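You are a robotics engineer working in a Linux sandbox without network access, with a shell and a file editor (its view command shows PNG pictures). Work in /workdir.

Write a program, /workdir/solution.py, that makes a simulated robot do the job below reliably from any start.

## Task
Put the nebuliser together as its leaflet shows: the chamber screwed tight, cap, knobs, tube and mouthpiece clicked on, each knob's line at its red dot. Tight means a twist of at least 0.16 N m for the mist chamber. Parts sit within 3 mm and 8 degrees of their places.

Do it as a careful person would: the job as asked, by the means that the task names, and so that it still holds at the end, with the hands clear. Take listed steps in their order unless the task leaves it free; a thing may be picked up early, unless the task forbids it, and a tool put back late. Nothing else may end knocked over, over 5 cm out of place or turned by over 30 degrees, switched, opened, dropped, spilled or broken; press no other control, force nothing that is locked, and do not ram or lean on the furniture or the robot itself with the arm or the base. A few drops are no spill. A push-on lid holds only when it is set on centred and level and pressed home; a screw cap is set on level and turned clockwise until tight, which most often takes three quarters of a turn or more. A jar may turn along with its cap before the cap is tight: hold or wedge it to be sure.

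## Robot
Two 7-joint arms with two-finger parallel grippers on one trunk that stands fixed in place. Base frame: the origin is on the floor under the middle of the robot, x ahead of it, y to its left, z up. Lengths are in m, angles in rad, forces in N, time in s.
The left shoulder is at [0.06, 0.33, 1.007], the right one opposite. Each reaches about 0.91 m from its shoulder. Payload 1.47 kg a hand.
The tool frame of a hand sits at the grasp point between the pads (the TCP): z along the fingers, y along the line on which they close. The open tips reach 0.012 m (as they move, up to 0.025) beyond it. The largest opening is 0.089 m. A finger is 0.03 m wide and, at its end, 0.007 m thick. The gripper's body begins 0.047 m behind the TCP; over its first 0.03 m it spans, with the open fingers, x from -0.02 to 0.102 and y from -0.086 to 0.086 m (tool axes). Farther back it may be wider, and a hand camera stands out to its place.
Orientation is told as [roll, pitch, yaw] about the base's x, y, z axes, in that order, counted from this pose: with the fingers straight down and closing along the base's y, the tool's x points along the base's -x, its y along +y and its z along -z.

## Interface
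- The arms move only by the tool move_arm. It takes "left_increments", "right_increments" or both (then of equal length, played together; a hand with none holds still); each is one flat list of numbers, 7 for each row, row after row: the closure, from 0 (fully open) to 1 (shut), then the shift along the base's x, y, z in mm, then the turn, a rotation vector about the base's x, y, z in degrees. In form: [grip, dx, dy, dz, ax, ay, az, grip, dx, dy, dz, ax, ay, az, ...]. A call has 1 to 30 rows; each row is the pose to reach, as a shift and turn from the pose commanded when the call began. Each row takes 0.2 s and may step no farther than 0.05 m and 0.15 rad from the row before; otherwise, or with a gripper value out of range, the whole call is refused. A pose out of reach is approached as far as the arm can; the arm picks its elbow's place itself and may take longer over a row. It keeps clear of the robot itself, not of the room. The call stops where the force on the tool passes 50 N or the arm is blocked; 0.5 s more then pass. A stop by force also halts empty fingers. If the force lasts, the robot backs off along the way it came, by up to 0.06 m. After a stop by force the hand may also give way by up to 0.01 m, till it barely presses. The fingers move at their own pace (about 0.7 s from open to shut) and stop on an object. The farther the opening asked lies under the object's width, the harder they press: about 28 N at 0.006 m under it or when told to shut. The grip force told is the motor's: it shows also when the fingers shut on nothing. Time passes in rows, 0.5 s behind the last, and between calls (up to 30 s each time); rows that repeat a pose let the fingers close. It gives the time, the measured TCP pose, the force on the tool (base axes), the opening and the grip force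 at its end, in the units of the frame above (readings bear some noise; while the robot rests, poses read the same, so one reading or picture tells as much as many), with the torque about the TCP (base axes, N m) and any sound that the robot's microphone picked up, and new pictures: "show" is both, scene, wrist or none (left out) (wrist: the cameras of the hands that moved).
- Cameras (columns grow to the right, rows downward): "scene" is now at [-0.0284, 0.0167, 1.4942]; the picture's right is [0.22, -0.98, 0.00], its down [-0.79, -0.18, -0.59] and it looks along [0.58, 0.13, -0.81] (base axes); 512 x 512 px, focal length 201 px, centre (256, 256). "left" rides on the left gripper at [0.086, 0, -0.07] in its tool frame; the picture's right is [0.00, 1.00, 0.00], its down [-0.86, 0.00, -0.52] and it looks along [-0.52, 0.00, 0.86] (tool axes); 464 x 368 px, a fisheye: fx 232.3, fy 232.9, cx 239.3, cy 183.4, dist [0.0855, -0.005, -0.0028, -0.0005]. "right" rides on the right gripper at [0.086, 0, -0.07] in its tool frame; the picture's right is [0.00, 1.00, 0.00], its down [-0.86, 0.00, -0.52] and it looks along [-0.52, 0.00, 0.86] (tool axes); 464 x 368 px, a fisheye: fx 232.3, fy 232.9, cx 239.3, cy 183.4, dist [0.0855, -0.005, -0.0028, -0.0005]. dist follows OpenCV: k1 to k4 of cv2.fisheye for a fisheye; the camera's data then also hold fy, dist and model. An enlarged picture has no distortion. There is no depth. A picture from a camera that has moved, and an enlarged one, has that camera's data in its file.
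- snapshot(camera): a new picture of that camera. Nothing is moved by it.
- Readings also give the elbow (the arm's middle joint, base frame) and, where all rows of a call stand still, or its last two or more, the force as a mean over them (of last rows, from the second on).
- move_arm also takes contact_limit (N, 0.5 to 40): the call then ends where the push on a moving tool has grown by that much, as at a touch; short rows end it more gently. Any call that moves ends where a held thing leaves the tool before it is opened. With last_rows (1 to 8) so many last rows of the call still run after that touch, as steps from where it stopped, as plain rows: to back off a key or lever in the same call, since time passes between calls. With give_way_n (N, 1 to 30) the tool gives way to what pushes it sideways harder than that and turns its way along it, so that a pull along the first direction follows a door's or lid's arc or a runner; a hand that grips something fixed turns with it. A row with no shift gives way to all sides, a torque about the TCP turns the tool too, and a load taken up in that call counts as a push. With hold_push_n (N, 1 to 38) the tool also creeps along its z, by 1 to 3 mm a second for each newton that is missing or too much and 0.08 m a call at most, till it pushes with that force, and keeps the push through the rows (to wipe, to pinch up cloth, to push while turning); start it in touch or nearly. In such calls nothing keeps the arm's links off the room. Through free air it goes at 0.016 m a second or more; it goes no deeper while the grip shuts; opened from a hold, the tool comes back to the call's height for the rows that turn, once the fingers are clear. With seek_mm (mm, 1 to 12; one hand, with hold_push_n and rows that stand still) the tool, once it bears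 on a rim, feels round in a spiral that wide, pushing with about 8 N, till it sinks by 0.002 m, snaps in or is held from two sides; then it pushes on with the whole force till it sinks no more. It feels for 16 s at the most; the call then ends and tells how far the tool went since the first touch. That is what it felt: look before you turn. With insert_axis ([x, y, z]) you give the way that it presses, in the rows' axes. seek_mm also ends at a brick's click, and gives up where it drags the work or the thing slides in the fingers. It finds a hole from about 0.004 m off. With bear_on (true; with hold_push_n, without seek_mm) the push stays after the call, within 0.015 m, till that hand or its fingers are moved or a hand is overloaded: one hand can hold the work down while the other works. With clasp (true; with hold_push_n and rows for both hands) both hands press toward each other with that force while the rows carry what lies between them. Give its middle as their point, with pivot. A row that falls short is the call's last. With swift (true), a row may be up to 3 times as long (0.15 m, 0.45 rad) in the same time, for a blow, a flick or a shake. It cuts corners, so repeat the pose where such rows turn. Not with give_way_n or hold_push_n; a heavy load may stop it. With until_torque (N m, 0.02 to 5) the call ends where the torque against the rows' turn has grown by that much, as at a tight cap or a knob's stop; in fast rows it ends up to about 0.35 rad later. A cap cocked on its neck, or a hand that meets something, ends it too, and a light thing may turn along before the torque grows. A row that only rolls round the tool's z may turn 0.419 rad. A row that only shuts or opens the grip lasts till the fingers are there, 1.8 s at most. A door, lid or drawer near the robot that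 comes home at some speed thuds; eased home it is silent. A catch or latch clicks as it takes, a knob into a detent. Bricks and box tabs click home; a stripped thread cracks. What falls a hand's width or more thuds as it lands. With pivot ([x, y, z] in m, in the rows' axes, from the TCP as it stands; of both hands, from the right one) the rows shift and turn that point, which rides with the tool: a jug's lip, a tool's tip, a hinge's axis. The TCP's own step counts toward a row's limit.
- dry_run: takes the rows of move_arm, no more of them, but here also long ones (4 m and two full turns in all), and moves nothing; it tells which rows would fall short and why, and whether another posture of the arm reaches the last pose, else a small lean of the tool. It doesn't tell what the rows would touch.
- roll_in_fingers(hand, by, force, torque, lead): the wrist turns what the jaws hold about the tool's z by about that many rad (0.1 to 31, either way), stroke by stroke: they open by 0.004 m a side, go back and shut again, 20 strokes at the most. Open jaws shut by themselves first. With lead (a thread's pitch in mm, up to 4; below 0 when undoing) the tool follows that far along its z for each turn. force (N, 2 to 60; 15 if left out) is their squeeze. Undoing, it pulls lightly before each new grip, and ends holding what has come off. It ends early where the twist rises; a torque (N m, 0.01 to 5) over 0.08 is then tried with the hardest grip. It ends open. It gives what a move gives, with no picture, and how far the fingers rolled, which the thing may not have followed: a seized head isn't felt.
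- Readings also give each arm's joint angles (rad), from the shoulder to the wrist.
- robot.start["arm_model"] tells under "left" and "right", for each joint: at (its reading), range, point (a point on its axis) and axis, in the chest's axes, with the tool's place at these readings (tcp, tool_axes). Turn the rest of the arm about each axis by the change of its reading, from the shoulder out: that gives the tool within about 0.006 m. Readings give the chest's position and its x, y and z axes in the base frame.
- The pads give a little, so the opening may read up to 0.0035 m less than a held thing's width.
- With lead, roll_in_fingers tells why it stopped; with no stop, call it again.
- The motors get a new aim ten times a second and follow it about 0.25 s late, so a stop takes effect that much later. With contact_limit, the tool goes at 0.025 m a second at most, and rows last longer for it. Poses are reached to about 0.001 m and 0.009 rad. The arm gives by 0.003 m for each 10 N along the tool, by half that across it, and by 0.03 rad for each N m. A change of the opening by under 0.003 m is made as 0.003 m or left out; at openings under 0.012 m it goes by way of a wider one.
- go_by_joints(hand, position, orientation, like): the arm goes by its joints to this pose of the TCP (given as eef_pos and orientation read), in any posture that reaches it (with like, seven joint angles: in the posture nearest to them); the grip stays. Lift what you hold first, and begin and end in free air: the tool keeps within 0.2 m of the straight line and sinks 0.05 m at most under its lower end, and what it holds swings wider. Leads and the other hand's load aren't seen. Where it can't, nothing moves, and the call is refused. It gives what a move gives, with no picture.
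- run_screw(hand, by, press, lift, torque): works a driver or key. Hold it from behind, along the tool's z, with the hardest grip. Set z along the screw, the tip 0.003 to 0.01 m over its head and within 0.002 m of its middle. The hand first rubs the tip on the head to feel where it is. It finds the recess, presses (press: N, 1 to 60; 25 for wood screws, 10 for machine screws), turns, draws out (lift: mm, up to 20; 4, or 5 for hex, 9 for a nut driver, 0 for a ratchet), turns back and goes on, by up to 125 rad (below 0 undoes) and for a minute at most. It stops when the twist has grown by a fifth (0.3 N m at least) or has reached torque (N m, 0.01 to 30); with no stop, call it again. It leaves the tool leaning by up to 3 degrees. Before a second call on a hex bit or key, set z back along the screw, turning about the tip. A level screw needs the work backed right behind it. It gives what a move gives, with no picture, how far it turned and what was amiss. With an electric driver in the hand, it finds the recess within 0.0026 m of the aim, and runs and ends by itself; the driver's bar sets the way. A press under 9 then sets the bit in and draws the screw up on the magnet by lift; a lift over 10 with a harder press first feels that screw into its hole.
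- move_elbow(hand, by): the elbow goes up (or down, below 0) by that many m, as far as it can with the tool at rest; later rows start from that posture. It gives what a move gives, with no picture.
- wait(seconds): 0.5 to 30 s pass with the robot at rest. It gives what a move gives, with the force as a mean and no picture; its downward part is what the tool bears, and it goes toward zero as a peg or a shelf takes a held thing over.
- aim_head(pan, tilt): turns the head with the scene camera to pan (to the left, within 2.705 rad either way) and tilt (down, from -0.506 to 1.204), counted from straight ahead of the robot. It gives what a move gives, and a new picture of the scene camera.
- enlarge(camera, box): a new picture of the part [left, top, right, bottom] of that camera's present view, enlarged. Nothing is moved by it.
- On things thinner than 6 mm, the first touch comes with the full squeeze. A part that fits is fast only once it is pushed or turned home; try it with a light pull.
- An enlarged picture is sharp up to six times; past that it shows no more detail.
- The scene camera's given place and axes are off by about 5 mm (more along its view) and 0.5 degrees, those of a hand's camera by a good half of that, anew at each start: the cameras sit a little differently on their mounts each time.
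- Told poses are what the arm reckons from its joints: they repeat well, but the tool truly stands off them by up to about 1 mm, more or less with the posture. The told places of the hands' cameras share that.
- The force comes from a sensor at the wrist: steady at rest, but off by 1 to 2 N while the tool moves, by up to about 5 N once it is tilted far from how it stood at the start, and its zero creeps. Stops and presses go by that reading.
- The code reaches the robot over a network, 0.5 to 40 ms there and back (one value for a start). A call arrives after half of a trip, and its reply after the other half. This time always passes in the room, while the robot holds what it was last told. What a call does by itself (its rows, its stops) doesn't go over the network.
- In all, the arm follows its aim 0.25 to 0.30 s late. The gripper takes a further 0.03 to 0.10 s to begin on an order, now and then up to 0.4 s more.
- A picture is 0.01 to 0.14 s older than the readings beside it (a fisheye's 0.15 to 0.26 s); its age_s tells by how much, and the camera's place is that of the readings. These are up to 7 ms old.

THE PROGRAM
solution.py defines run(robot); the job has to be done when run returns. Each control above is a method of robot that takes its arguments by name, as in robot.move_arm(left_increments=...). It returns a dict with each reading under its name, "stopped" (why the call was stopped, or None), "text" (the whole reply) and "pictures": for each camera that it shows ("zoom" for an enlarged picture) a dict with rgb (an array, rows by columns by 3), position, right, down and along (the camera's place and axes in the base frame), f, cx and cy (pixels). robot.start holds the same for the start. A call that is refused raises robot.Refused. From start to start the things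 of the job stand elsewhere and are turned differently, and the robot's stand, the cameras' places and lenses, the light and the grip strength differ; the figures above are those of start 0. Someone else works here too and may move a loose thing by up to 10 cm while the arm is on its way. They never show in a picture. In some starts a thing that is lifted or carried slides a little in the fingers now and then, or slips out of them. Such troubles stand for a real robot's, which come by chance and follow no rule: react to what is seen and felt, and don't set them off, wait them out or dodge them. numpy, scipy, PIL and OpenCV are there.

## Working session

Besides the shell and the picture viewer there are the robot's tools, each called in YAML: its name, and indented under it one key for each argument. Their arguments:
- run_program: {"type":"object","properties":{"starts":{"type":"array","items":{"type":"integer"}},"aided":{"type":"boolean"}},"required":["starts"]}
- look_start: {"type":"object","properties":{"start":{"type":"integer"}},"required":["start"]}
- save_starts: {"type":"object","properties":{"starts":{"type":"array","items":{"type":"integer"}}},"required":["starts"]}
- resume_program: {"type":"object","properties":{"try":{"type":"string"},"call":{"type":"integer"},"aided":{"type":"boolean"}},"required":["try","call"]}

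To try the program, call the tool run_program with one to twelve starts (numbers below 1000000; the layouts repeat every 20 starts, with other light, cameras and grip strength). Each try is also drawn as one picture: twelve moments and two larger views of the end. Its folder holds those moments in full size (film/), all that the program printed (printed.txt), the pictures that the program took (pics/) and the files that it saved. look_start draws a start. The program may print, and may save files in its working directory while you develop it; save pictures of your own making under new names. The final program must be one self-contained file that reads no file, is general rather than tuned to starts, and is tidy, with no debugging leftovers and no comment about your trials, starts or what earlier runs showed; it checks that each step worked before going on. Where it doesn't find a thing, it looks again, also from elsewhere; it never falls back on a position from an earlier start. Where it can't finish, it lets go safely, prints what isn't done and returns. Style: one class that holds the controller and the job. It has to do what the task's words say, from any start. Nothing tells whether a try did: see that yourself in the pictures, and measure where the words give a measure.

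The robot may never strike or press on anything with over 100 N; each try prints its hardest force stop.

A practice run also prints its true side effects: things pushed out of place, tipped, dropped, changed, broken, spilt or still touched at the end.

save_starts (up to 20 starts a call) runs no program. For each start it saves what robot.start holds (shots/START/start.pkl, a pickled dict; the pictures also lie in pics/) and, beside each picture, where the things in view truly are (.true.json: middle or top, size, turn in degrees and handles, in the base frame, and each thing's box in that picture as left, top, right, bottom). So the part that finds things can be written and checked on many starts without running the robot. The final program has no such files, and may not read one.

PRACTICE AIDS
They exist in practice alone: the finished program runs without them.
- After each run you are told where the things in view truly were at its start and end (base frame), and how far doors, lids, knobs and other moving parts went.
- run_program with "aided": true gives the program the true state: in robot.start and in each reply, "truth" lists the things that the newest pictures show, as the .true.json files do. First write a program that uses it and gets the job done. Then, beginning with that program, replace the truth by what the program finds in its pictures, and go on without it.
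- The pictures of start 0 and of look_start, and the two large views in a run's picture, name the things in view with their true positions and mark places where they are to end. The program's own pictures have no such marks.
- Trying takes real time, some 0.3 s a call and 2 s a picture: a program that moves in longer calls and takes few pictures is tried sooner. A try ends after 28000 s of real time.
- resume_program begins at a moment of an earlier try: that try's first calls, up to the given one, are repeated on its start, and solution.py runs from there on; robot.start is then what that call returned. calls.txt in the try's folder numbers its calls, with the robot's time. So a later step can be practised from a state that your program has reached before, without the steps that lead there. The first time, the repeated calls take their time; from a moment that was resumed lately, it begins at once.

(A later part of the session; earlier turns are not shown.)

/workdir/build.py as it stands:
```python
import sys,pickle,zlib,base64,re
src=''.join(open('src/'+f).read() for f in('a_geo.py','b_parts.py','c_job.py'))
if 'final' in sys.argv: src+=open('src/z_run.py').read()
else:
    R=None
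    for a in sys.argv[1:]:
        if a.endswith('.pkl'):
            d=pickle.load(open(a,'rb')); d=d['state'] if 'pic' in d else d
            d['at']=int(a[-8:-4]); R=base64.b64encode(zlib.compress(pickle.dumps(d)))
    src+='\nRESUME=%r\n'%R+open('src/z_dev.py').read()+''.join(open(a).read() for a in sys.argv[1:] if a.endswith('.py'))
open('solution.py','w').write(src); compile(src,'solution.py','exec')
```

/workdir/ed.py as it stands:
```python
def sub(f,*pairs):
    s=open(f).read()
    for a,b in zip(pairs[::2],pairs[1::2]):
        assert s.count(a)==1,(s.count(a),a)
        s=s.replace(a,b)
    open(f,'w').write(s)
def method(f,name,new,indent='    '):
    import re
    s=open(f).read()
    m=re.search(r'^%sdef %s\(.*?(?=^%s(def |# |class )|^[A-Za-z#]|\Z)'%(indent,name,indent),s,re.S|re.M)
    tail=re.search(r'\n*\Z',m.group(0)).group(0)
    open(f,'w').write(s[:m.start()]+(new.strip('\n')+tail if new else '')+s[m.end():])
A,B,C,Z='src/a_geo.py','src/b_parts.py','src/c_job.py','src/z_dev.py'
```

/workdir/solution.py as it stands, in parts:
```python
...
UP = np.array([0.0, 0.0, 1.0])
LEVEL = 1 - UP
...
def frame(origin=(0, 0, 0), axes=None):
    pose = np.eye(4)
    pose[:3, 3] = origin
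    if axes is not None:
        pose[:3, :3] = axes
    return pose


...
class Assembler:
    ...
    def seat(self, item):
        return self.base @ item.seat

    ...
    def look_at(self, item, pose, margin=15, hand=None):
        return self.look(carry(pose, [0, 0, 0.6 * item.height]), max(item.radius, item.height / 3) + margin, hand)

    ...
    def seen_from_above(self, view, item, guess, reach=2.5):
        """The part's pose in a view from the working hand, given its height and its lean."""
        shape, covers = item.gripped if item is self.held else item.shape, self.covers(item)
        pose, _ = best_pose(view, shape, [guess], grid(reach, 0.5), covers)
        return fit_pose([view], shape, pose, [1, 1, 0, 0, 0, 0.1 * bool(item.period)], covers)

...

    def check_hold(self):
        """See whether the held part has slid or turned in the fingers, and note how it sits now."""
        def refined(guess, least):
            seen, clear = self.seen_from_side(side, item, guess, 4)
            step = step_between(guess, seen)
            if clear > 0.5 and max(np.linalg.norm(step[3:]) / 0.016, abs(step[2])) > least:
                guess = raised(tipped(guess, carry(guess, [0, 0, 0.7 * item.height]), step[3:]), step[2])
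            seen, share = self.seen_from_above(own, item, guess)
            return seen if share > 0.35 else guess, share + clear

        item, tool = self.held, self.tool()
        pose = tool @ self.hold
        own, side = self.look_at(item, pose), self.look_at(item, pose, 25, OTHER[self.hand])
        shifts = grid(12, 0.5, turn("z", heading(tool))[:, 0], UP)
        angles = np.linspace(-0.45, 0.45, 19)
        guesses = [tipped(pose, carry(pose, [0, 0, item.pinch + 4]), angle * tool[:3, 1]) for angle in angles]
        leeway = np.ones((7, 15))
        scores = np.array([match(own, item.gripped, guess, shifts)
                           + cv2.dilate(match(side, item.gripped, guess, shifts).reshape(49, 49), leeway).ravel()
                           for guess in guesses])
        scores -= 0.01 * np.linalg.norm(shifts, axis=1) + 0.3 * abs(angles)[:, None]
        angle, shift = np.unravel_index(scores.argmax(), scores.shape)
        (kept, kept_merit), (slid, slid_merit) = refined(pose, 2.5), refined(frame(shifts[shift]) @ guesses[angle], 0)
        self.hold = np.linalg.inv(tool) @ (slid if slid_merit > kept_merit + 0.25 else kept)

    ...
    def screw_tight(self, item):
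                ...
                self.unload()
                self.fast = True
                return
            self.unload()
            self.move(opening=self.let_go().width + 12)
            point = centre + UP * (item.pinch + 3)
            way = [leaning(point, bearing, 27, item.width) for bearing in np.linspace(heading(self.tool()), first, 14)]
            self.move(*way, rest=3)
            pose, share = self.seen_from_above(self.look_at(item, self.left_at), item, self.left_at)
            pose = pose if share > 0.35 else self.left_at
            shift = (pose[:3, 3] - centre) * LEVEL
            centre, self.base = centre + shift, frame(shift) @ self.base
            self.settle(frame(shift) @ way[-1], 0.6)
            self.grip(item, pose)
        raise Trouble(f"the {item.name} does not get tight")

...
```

```bash
cd /workdir && python3 - <<'E'
from ed import *
sub(C,'''            pose, share = self.seen_from_above(self.look_at(item, self.left_at), item, self.left_at)
            pose = pose if share > 0.35 else self.left_at
''','''            pose = self.seen_on_thread(item)
''','''    def check_hold(self):
''','''    def seen_on_thread(self, item):
        """The pose of a part that has been let go on its thread, however far it is screwed down."""
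        view, foot = self.look_at(item, self.left_at), self.left_at[:3, 3] * LEVEL + self.seat(item)[:3, 3] * UP
        fits = [self.seen_from_above(view, item, frame(foot + UP * gap)) for gap in range(item.proud + 4)]
        pose, share = max(fits, key=lambda found: found[1])
        return pose if share > 0.35 else self.left_at

    def check_hold(self):
''')
E
python3 build.py final && awk 'length>120' solution.py; python3 -m pyflakes solution.py 2>&1 | head; diff final_037.py solution.py; cp solution.py final_040.py
```

```text
python3.13: No module named pyflakes
233c233
<     """The share of the shape's visible edges that lie on edges in the view."""
---
>     """The share of the shape's edges that lie on edges in the view; half of them may be hidden at no cost."""
235c235
<     return agree.mean() if len(agree) else 0.0
---
>     return agree.sum() / max(len(agree), len(outline(view, shape, pose)[0]) / 2, 1)
978,979c978,979
<     def examine(self, item, middle, views):
<         """The pose of a part whose middle is near the point, however it lies, and how well the views agree with it."""
---
>     def examine(self, item, middle, views, reach):
>         """The pose of a part with its middle within reach of the point, however it lies, and how well it agrees."""
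981c981
<         shifts = np.vstack([grid(7.5, 1.5) + UP * height for height in range(-8, 13, 4)])
---
>         shifts = np.vstack([grid(reach, 1.25 + reach / 30) + UP * height for height in np.arange(12, -reach - 1, -4)])
1026a1027,1047
>     def make_out(self, item, guess):
>         """Look closely where a part is suspected; returns its likeliest pose there and how sure that is."""
>         self.loose[item.name], pose, best = guess, guess, 0
>         try:
>             views = self.look_round(item, middle_of(item, guess))
>         finally:
>             del self.loose[item.name]
>         for reach, least in ((7.5, 0), (24, 0), (18, 0.35)):
>             if least <= best < 0.65:
>                 seen, share = self.examine(item, middle_of(item, pose), views, reach)
>                 if share > best:
>                     pose, best = seen, share
>         return pose, best - self.doubt(item, pose)
> 
>     def doubt(self, item, pose):
>         """What speaks against a pose: that it is among the other things off the board, or where something else is."""
>         middle = middle_of(item, pose)
>         off_board = (abs(carry(np.linalg.inv(self.board), middle)[:2]) > BOARD_HALF).any()
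>         off_seat = apart(frame(middle), self.seat(item)) > 20
>         return 0.15 * off_board + off_seat * max(0, 4 - self.clearance(middle[None], item)) / 30
> 
1031,1035c1052
<             self.loose[item.name], middle = guess, middle_of(item, guess)
<             try:
<                 seen, share = self.examine(item, middle, self.look_round(item, middle))
<             finally:
<                 del self.loose[item.name]
---
>             seen, share = self.make_out(item, guess)
1089a1107,1113
>     def seen_on_thread(self, item):
>         """The pose of a part that has been let go on its thread, however far it is screwed down."""
>         view, foot = self.look_at(item, self.left_at), self.left_at[:3, 3] * LEVEL + self.seat(item)[:3, 3] * UP
>         fits = [self.seen_from_above(view, item, frame(foot + UP * gap)) for gap in range(item.proud + 4)]
>         pose, share = max(fits, key=lambda found: found[1])
>         return pose if share > 0.35 else self.left_at
> 
1372,1373c1396
<             pose, share = self.seen_from_above(self.look_at(item, self.left_at), item, self.left_at)
<             pose = pose if share > 0.35 else self.left_at
---
>             pose = self.seen_on_thread(item)
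```

run_program:
  starts: [21000,21101,21202,21303,21404,21505,21606,21707,21808,21909]

```text
start 21000: the program ran to its end; ended at 827 s after 482 calls; force stops 0; side effects: none; picture: runs/040_start21000/film.png
truly, at the start (base frame, m): nebuliser base middle [0.679, 0.019, 0.785], turned -90.0 degrees; cup holder ring middle [0.585, 0.169, 0.758], turned -90.0 degrees; medicine cup middle [0.586, 0.254, 0.766], turned -90.0 degrees; green baffle middle [0.67, 0.169, 0.773], turned -90.0 degrees; air filter middle [0.668, -0.131, 0.761], turned -90.0 degrees; mist chamber middle [0.691, 0.253, 0.791], turned -90.0 degrees; ribbed tube middle [0.755, 0.173, 0.782], turned -90.0 degrees; mouthpiece middle [0.748, -0.132, 0.775], turned -90.0 degrees; filter cap middle [0.668, -0.201, 0.763], turned -90.0 degrees; mist knob middle [0.588, -0.131, 0.759], turned -90.0 degrees; timer knob middle [0.588, -0.201, 0.759], turned -90.0 degrees
truly, at the end (base frame, m): nebuliser base middle [0.679, 0.019, 0.785], turned -91.0 degrees; cup holder ring middle [0.679, -0.026, 0.821], turned -91.0 degrees; medicine cup middle [0.679, -0.026, 0.822], turned -91.0 degrees; green baffle middle [0.678, -0.027, 0.832], turned -91.0 degrees; air filter middle [0.709, 0.068, 0.813], turned -92.0 degrees; mist chamber middle [0.678, -0.026, 0.843], turned -91.0 degrees; ribbed tube middle [0.678, -0.026, 0.898], turned -87.0 degrees; mouthpiece middle [0.678, -0.026, 0.939], turned -91.0 degrees; filter cap middle [0.709, 0.068, 0.816], turned -91.0 degrees; mist knob middle [0.655, 0.083, 0.812], turned -91.0 degrees; timer knob middle [0.654, 0.037, 0.812], turned -91.0 degrees; folded green t-shirt middle [0.661, -0.425, 0.771], turned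 -89.0 degrees; gauze pack middle [0.64, 0.415, 0.748], turned -94.0 degrees; folded green t-shirt middle [0.66, -0.434, 0.75], turned -91.0 degrees; plaster pack middle [0.565, 0.42, 0.748], turned -87.0 degrees; ointment pack middle [0.715, 0.42, 0.748], turned -88.0 degrees
The nebuliser is put together.

start 21101: the program ran to its end; ended at 844 s after 482 calls; force stops 0; side effects: none; picture: runs/040_start21101/film.png
truly, at the start (base frame, m): nebuliser base middle [0.684, 0.032, 0.785], turned -91.0 degrees; cup holder ring middle [0.59, 0.183, 0.758], turned -91.0 degrees; medicine cup middle [0.591, 0.268, 0.766], turned -91.0 degrees; green baffle middle [0.675, 0.182, 0.773], turned -91.0 degrees; air filter middle [0.672, -0.118, 0.761], turned -91.0 degrees; mist chamber middle [0.696, 0.267, 0.791], turned -91.0 degrees; ribbed tube middle [0.76, 0.186, 0.782], turned -91.0 degrees; mouthpiece middle [0.752, -0.118, 0.775], turned -91.0 degrees; filter cap middle [0.672, -0.188, 0.763], turned -91.0 degrees; mist knob middle [0.592, -0.117, 0.759], turned -91.0 degrees; timer knob middle [0.592, -0.187, 0.759], turned -91.0 degrees; plaster pack middle [0.565, 0.42, 0.748], turned -87.0 degrees; gauze pack middle [0.64, 0.415, 0.748], turned -94.0 degrees
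truly, at the end (base frame, m): nebuliser base middle [0.684, 0.032, 0.785], turned -90.0 degrees; cup holder ring middle [0.685, -0.013, 0.821], turned -91.0 degrees; medicine cup middle [0.685, -0.012, 0.822], turned -91.0 degrees; green baffle middle [0.685, -0.012, 0.832], turned -90.0 degrees; mist chamber middle [0.684, -0.013, 0.843], turned -91.0 degrees; ribbed tube middle [0.684, -0.013, 0.898], turned -91.0 degrees; mouthpiece middle [0.684, -0.013, 0.94], turned -91.0 degrees; filter cap middle [0.712, 0.082, 0.816], turned -90.0 degrees; mist knob middle [0.658, 0.096, 0.812], turned -90.0 degrees; timer knob middle [0.658, 0.05, 0.812], turned -90.0 degrees; folded green t-shirt middle [0.661, -0.425, 0.771], turned -89.0 degrees; gauze pack middle [0.64, 0.415, 0.748], turned -94.0 degrees; folded green t-shirt middle [0.66, -0.434, 0.75], turned -91.0 degrees; plaster pack middle [0.565, 0.42, 0.748], turned -87.0 degrees; ointment pack middle [0.715, 0.42, 0.748], turned -88.0 degrees; wipe pack middle [0.79, 0.415, 0.748], turned -92.0 degrees
The nebuliser is put together.

start 21202: the program ran to its end; ended at 840 s after 483 calls; force stops 0; side effects: none; picture: runs/040_start21202/film.png
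truly, at the start (base frame, m): nebuliser base middle [0.69, 0.02, 0.785], turned -90.0 degrees; cup holder ring middle [0.595, 0.17, 0.758], turned -90.0 degrees; medicine cup middle [0.595, 0.255, 0.766], turned -90.0 degrees; green baffle middle [0.68, 0.17, 0.773], turned -90.0 degrees; air filter middle [0.68, -0.13, 0.761], turned -90.0 degrees; mist chamber middle [0.7, 0.255, 0.791], turned -90.0 degrees; ribbed tube middle [0.765, 0.175, 0.782], turned -90.0 degrees; mouthpiece middle [0.76, -0.13, 0.775], turned -90.0 degrees; filter cap middle [0.68, -0.2, 0.763], turned -90.0 degrees; mist knob middle [0.6, -0.13, 0.759], turned -90.0 degrees; timer knob middle [0.6, -0.2, 0.759], turned -90.0 degrees; plaster pack middle [0.565, 0.42, 0.748], turned -87.0 degrees; gauze pack middle [0.64, 0.415, 0.748], turned -94.0 degrees
truly, at the end (base frame, m): nebuliser base middle [0.69, 0.021, 0.785], turned -90.0 degrees; cup holder ring middle [0.692, -0.024, 0.821], turned -90.0 degrees; medicine cup middle [0.692, -0.024, 0.822], turned -90.0 degrees; green baffle middle [0.692, -0.024, 0.832], turned -88.0 degrees; mist chamber middle [0.691, -0.024, 0.843], turned -90.0 degrees; ribbed tube middle [0.691, -0.024, 0.898], turned -90.0 degrees; mouthpiece middle [0.691, -0.024, 0.939], turned -90.0 degrees; filter cap middle [0.718, 0.071, 0.816], turned -90.0 degrees; mist knob middle [0.664, 0.084, 0.812], turned -90.0 degrees; timer knob middle [0.664, 0.038, 0.812], turned -89.0 degrees; folded green t-shirt middle [0.661, -0.425, 0.771], turned -89.0 degrees; gauze pack middle [0.64, 0.415, 0.748], turned -94.0 degrees; folded green t-shirt middle [0.66, -0.434, 0.75], turned -91.0 degrees; plaster pack middle [0.565, 0.42, 0.748], turned -87.0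 degrees; ointment pack middle [0.715, 0.42, 0.748], turned -88.0 degrees; wipe pack middle [0.79, 0.415, 0.748], turned -92.0 degrees
The nebuliser is put together.

start 21303: the program ran to its end; ended at 848 s after 490 calls; force stops 0; side effects: none; picture: runs/040_start21303/film.png
truly, at the start (base frame, m): nebuliser base middle [0.696, 0.025, 0.785], turned -87.0 degrees; cup holder ring middle [0.593, 0.17, 0.758], turned -87.0 degrees; medicine cup middle [0.589, 0.255, 0.766], turned -87.0 degrees; green baffle middle [0.678, 0.175, 0.773], turned -87.0 degrees; air filter middle [0.694, -0.125, 0.761], turned -87.0 degrees; mist chamber middle [0.694, 0.261, 0.791], turned -87.0 degrees; ribbed tube middle [0.763, 0.184, 0.782], turned -87.0 degrees; mouthpiece middle [0.773, -0.121, 0.775], turned -87.0 degrees; filter cap middle [0.697, -0.195, 0.763], turned -87.0 degrees; mist knob middle [0.614, -0.129, 0.759], turned -87.0 degrees; timer knob middle [0.617, -0.199, 0.759], turned -87.0 degrees; plaster pack middle [0.565, 0.42, 0.748], turned -87.0 degrees; gauze pack middle [0.64, 0.415, 0.748], turned -94.0 degrees; ointment pack middle [0.715, 0.42, 0.748], turned -88.0 degrees
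truly, at the end (base frame, m): nebuliser base middle [0.7, 0.023, 0.785], turned -87.0 degrees; cup holder ring middle [0.702, -0.023, 0.821], turned -87.0 degrees; medicine cup middle [0.702, -0.022, 0.822], turned -87.0 degrees; green baffle middle [0.702, -0.022, 0.832], turned -86.0 degrees; mist chamber middle [0.702, -0.022, 0.843], turned -87.0 degrees; ribbed tube middle [0.702, -0.022, 0.898], turned -87.0 degrees; mouthpiece middle [0.702, -0.022, 0.939], turned -86.0 degrees; filter cap middle [0.725, 0.074, 0.816], turned -87.0 degrees; mist knob middle [0.67, 0.085, 0.812], turned -86.0 degrees; timer knob middle [0.673, 0.039, 0.812], turned -87.0 degrees; folded green t-shirt middle [0.661, -0.425, 0.771], turned -89.0 degrees; gauze pack middle [0.64, 0.415, 0.748], turned -94.0 degrees; folded green t-shirt middle [0.66, -0.434, 0.75], turned -91.0 degrees; plaster pack middle [0.565, 0.42, 0.748], turned -87.0 degrees; ointment pack middle [0.715, 0.42, 0.748], turned -88.0 degrees; wipe pack middle [0.79, 0.415, 0.748], turned -92.0 degrees
The nebuliser is put together.

start 21404: the program ran to its end; ended at 832 s after 481 calls; force stops 0; side effects: none; picture: runs/040_start21404/film.png
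truly, at the start (base frame, m): nebuliser base middle [0.694, 0.04, 0.785], turned -88.0 degrees; cup holder ring middle [0.594, 0.187, 0.758], turned -88.0 degrees; medicine cup middle [0.591, 0.272, 0.766], turned -88.0 degrees; green baffle middle [0.679, 0.19, 0.773], turned -88.0 degrees; air filter middle [0.688, -0.11, 0.761], turned -88.0 degrees; mist chamber middle [0.696, 0.275, 0.791], turned -88.0 degrees; ribbed tube middle [0.764, 0.197, 0.782], turned -88.0 degrees; mouthpiece middle [0.768, -0.108, 0.775], turned -88.0 degrees; filter cap middle [0.69, -0.18, 0.763], turned -88.0 degrees; mist knob middle [0.608, -0.113, 0.759], turned -88.0 degrees; timer knob middle [0.61, -0.183, 0.759], turned -88.0 degrees; folded green t-shirt middle [0.661, -0.425, 0.771], turned -89.0 degrees; folded green t-shirt middle [0.66, -0.434, 0.75], turned -91.0 degrees; plaster pack middle [0.565, 0.42, 0.748], turned -87.0 degrees; nebuliser parts board middle [0.684, 0.04, 0.751], turned -88.0 degrees; gauze pack middle [0.64, 0.415, 0.748], turned -94.0 degrees
truly, at the end (base frame, m): nebuliser base middle [0.693, 0.04, 0.785], turned -88.0 degrees; cup holder ring middle [0.695, -0.005, 0.821], turned -88.0 degrees; medicine cup middle [0.695, -0.005, 0.822], turned -88.0 degrees; green baffle middle [0.695, -0.004, 0.832], turned -87.0 degrees; air filter middle [0.72, 0.091, 0.813], turned -88.0 degrees; mist chamber middle [0.694, -0.005, 0.843], turned -88.0 degrees; ribbed tube middle [0.694, -0.005, 0.898], turned -88.0 degrees; mouthpiece middle [0.694, -0.005, 0.939], turned -89.0 degrees; filter cap middle [0.72, 0.091, 0.816], turned -89.0 degrees; mist knob middle [0.665, 0.103, 0.812], turned -89.0 degrees; timer knob middle [0.667, 0.057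, 0.812], turned -88.0 degrees; folded green t-shirt middle [0.661, -0.425, 0.771], turned -89.0 degrees; gauze pack middle [0.64, 0.415, 0.748], turned -94.0 degrees; folded green t-shirt middle [0.66, -0.434, 0.75], turned -91.0 degrees; plaster pack middle [0.565, 0.42, 0.748], turned -87.0 degrees; ointment pack middle [0.715, 0.42, 0.748], turned -88.0 degrees
The nebuliser is put together.

start 21505: the program ran to its end; ended at 889 s after 506 calls; force stops 0; side effects: none; picture: runs/040_start21505/film.png
truly, at the start (base frame, m): nebuliser base middle [0.69, 0.043, 0.785], turned -86.0 degrees; cup holder ring middle [0.586, 0.187, 0.758], turned -86.0 degrees; medicine cup middle [0.58, 0.271, 0.766], turned -86.0 degrees; green baffle middle [0.671, 0.192, 0.773], turned -86.0 degrees; air filter middle [0.69, -0.107, 0.761], turned -86.0 degrees; mist chamber middle [0.685, 0.278, 0.791], turned -86.0 degrees; ribbed tube middle [0.755, 0.203, 0.782], turned -86.0 degrees; mouthpiece middle [0.77, -0.102, 0.775], turned -86.0 degrees; filter cap middle [0.695, -0.177, 0.763], turned -86.0 degrees; mist knob middle [0.61, -0.112, 0.759], turned -86.0 degrees; timer knob middle [0.615, -0.182, 0.759], turned -86.0 degrees; plaster pack middle [0.565, 0.42, 0.748], turned -87.0 degrees; gauze pack middle [0.64, 0.415, 0.748], turned -94.0 degrees; ointment pack middle [0.715, 0.42, 0.748], turned -88.0 degrees; nebuliser parts board middle [0.68, 0.042, 0.751], turned -86.0 degrees; folded green t-shirt middle [0.661, -0.425, 0.771], turned -89.0 degrees
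truly, at the end (base frame, m): nebuliser base middle [0.69, 0.043, 0.785], turned -87.0 degrees; cup holder ring middle [0.693, -0.002, 0.821], turned -87.0 degrees; medicine cup middle [0.692, -0.002, 0.822], turned -87.0 degrees; green baffle middle [0.692, -0.001, 0.832], turned -86.0 degrees; air filter middle [0.715, 0.094, 0.813], turned 25.0 degrees; mist chamber middle [0.693, -0.002, 0.843], turned -83.0 degrees; ribbed tube middle [0.693, -0.002, 0.898], turned -86.0 degrees; mouthpiece middle [0.693, -0.002, 0.94], turned -87.0 degrees; filter cap middle [0.715, 0.095, 0.816], turned -86.0 degrees; mist knob middle [0.66, 0.105, 0.812], turned -85.0 degrees; timer knob middle [0.663, 0.059, 0.812], turned -85.0 degrees; folded green t-shirt middle [0.661, -0.425, 0.771], turned -89.0 degrees; gauze pack middle [0.64, 0.415, 0.748], turned -94.0 degrees; folded green t-shirt middle [0.66, -0.434, 0.75], turned -91.0 degrees; plaster pack middle [0.565, 0.42, 0.748], turned -87.0 degrees; ointment pack middle [0.715, 0.42, 0.748], turned -88.0 degrees
Trouble: the air filter is not where it was.
The nebuliser is put together.

start 21606: the program ran to its end; ended at 843 s after 470 calls; force stops 0; side effects: none; picture: runs/040_start21606/film.png
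truly, at the start (base frame, m): nebuliser base middle [0.685, 0.03, 0.785], turned -92.0 degrees; cup holder ring middle [0.595, 0.184, 0.758], turned -92.0 degrees; medicine cup middle [0.598, 0.269, 0.766], turned -92.0 degrees; green baffle middle [0.68, 0.181, 0.773], turned -92.0 degrees; air filter middle [0.67, -0.119, 0.761], turned -92.0 degrees; mist chamber middle [0.703, 0.265, 0.791], turned -92.0 degrees; ribbed tube middle [0.765, 0.183, 0.782], turned -92.0 degrees; mouthpiece middle [0.749, -0.122, 0.775], turned -92.0 degrees; filter cap middle [0.667, -0.189, 0.763], turned -92.0 degrees; mist knob middle [0.59, -0.116, 0.759], turned -92.0 degrees; timer knob middle [0.587, -0.186, 0.759], turned -92.0 degrees; plaster pack middle [0.565, 0.42, 0.748], turned -87.0 degrees; gauze pack middle [0.64, 0.415, 0.748], turned -94.0 degrees; folded green t-shirt middle [0.661, -0.425, 0.771], turned -89.0 degrees; folded green t-shirt middle [0.66, -0.434, 0.75], turned -91.0 degrees
truly, at the end (base frame, m): nebuliser base middle [0.685, 0.03, 0.785], turned -92.0 degrees; cup holder ring middle [0.684, -0.015, 0.821], turned -92.0 degrees; medicine cup middle [0.685, -0.016, 0.822], turned -92.0 degrees; green baffle middle [0.685, -0.015, 0.832], turned -92.0 degrees; mist chamber middle [0.683, -0.015, 0.843], turned -92.0 degrees; ribbed tube middle [0.683, -0.015, 0.898], turned -92.0 degrees; mouthpiece middle [0.683, -0.015, 0.939], turned -92.0 degrees; filter cap middle [0.715, 0.079, 0.816], turned -92.0 degrees; mist knob middle [0.661, 0.095, 0.812], turned -92.0 degrees; timer knob middle [0.659, 0.049, 0.812], turned -92.0 degrees; folded green t-shirt middle [0.661, -0.425, 0.771], turned -89.0 degrees; gauze pack middle [0.64,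 0.415, 0.748], turned -94.0 degrees; folded green t-shirt middle [0.66, -0.434, 0.75], turned -91.0 degrees; plaster pack middle [0.565, 0.42, 0.748], turned -87.0 degrees; ointment pack middle [0.715, 0.42, 0.748], turned -88.0 degrees; wipe pack middle [0.79, 0.415, 0.748], turned -92.0 degrees
The nebuliser is put together.

start 21707: the program ran to its end; ended at 948 s after 518 calls; force stops 0; side effects: none; picture: runs/040_start21707/film.png
truly, at the start (base frame, m): nebuliser base middle [0.69, 0.02, 0.785], turned -90.0 degrees; cup holder ring middle [0.595, 0.17, 0.758], turned -90.0 degrees; medicine cup middle [0.595, 0.255, 0.766], turned -90.0 degrees; green baffle middle [0.68, 0.17, 0.773], turned -90.0 degrees; air filter middle [0.68, -0.13, 0.761], turned -90.0 degrees; mist chamber middle [0.7, 0.255, 0.791], turned -90.0 degrees; ribbed tube middle [0.765, 0.175, 0.782], turned -90.0 degrees; mouthpiece middle [0.76, -0.13, 0.775], turned -90.0 degrees; filter cap middle [0.68, -0.2, 0.763], turned -90.0 degrees; mist knob middle [0.6, -0.13, 0.759], turned -90.0 degrees; timer knob middle [0.6, -0.2, 0.759], turned -90.0 degrees; nebuliser parts board middle [0.68, 0.02, 0.751], turned -90.0 degrees; plaster pack middle [0.565, 0.42, 0.748], turned -87.0 degrees
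truly, at the end (base frame, m): nebuliser base middle [0.69, 0.02, 0.785], turned -90.0 degrees; cup holder ring middle [0.691, -0.025, 0.821], turned -91.0 degrees; medicine cup middle [0.692, -0.025, 0.822], turned -91.0 degrees; green baffle middle [0.692, -0.025, 0.832], turned -90.0 degrees; air filter middle [0.718, 0.069, 0.813], turned -94.0 degrees; mist chamber middle [0.69, -0.025, 0.843], turned -90.0 degrees; ribbed tube middle [0.69, -0.025, 0.898], turned -89.0 degrees; mouthpiece middle [0.69, -0.025, 0.939], turned -91.0 degrees; filter cap middle [0.718, 0.07, 0.816], turned -88.0 degrees; mist knob middle [0.664, 0.084, 0.812], turned -89.0 degrees; timer knob middle [0.664, 0.038, 0.812], turned -89.0 degrees; folded green t-shirt middle [0.661, -0.425, 0.771], turned -89.0 degrees; gauze pack middle [0.64, 0.415, 0.748], turned -94.0 degrees; folded green t-shirt middle [0.66, -0.434, 0.75], turned -91.0 degrees; plaster pack middle [0.565, 0.42, 0.748], turned -87.0 degrees; ointment pack middle [0.715, 0.42, 0.748], turned -88.0 degrees
Trouble: the green baffle does not sit right.
The nebuliser is put together.

start 21808: the program ran to its end; ended at 860 s after 496 calls; force stops 0; side effects: none; picture: runs/040_start21808/film.png
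truly, at the start (base frame, m): nebuliser base middle [0.689, 0.024, 0.785], turned -88.0 degrees; cup holder ring middle [0.59, 0.172, 0.758], turned -88.0 degrees; medicine cup middle [0.588, 0.257, 0.766], turned -88.0 degrees; green baffle middle [0.675, 0.174, 0.773], turned -88.0 degrees; air filter middle [0.683, -0.126, 0.761], turned -88.0 degrees; mist chamber middle [0.693, 0.259, 0.791], turned -88.0 degrees; ribbed tube middle [0.76, 0.181, 0.782], turned -88.0 degrees; mouthpiece middle [0.763, -0.124, 0.775], turned -88.0 degrees; filter cap middle [0.685, -0.196, 0.763], turned -88.0 degrees; mist knob middle [0.603, -0.128, 0.759], turned -88.0 degrees; timer knob middle [0.605, -0.198, 0.759], turned -88.0 degrees; plaster pack middle [0.565, 0.42, 0.748], turned -87.0 degrees; nebuliser parts board middle [0.679, 0.024, 0.751], turned -88.0 degrees; gauze pack middle [0.64, 0.415, 0.748], turned -94.0 degrees
truly, at the end (base frame, m): nebuliser base middle [0.69, 0.024, 0.785], turned -87.0 degrees; cup holder ring middle [0.692, -0.021, 0.821], turned -88.0 degrees; medicine cup middle [0.692, -0.021, 0.822], turned -88.0 degrees; green baffle middle [0.692, -0.02, 0.832], turned -87.0 degrees; air filter middle [0.716, 0.075, 0.813], turned -87.0 degrees; mist chamber middle [0.692, -0.021, 0.843], turned -87.0 degrees; ribbed tube middle [0.692, -0.021, 0.898], turned -89.0 degrees; mouthpiece middle [0.692, -0.021, 0.939], turned -87.0 degrees; filter cap middle [0.716, 0.076, 0.816], turned -88.0 degrees; mist knob middle [0.661, 0.087, 0.812], turned -87.0 degrees; timer knob middle [0.663, 0.041, 0.812], turned -87.0 degrees; folded green t-shirt middle [0.661, -0.425, 0.771], turned -89.0 degrees; gauze pack middle [0.64, 0.415, 0.748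], turned -94.0 degrees; folded green t-shirt middle [0.66, -0.434, 0.75], turned -91.0 degrees; plaster pack middle [0.565, 0.42, 0.748], turned -87.0 degrees; ointment pack middle [0.715, 0.42, 0.748], turned -88.0 degrees
The nebuliser is put together.

start 21909: the program ran to its end; ended at 824 s after 452 calls; force stops 0; side effects: none; picture: runs/040_start21909/film.png
truly, at the start (base frame, m): nebuliser base middle [0.683, 0.024, 0.785], turned -88.0 degrees; cup holder ring middle [0.584, 0.171, 0.758], turned -88.0 degrees; medicine cup middle [0.581, 0.256, 0.766], turned -88.0 degrees; green baffle middle [0.669, 0.174, 0.773], turned -88.0 degrees; air filter middle [0.677, -0.126, 0.761], turned -88.0 degrees; mist chamber middle [0.686, 0.259, 0.791], turned -88.0 degrees; ribbed tube middle [0.753, 0.181, 0.782], turned -88.0 degrees; mouthpiece middle [0.757, -0.124, 0.775], turned -88.0 degrees; filter cap middle [0.679, -0.196, 0.763], turned -88.0 degrees; mist knob middle [0.597, -0.128, 0.759], turned -88.0 degrees; timer knob middle [0.599, -0.198, 0.759], turned -88.0 degrees; plaster pack middle [0.565, 0.42, 0.748], turned -87.0 degrees; folded green t-shirt middle [0.661, -0.425, 0.771], turned -89.0 degrees; folded green t-shirt middle [0.66, -0.434, 0.75], turned -91.0 degrees
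truly, at the end (base frame, m): nebuliser base middle [0.683, 0.024, 0.785], turned -89.0 degrees; cup holder ring middle [0.684, -0.021, 0.821], turned -89.0 degrees; medicine cup middle [0.684, -0.021, 0.822], turned -89.0 degrees; green baffle middle [0.684, -0.02, 0.832], turned -87.0 degrees; mist chamber middle [0.684, -0.021, 0.843], turned -89.0 degrees; ribbed tube middle [0.684, -0.021, 0.898], turned -89.0 degrees; mouthpiece middle [0.684, -0.021, 0.939], turned -89.0 degrees; filter cap middle [0.709, 0.075, 0.816], turned -88.0 degrees; mist knob middle [0.655, 0.088, 0.812], turned -88.0 degrees; timer knob middle [0.656, 0.042, 0.812], turned -89.0 degrees; folded green t-shirt middle [0.661, -0.425, 0.771], turned -89.0 degrees; gauze pack middle [0.64, 0.415, 0.748], turned -94.0 degrees; folded green t-shirt middle [0.66, -0.434, 0.75], turned -91.0 degrees; plaster pack middle [0.565, 0.42, 0.748], turned -87.0 degrees; ointment pack middle [0.715, 0.42, 0.748], turned -88.0 degrees; wipe pack middle [0.79, 0.415, 0.748], turned -92.0 degrees
The nebuliser is put together.
```

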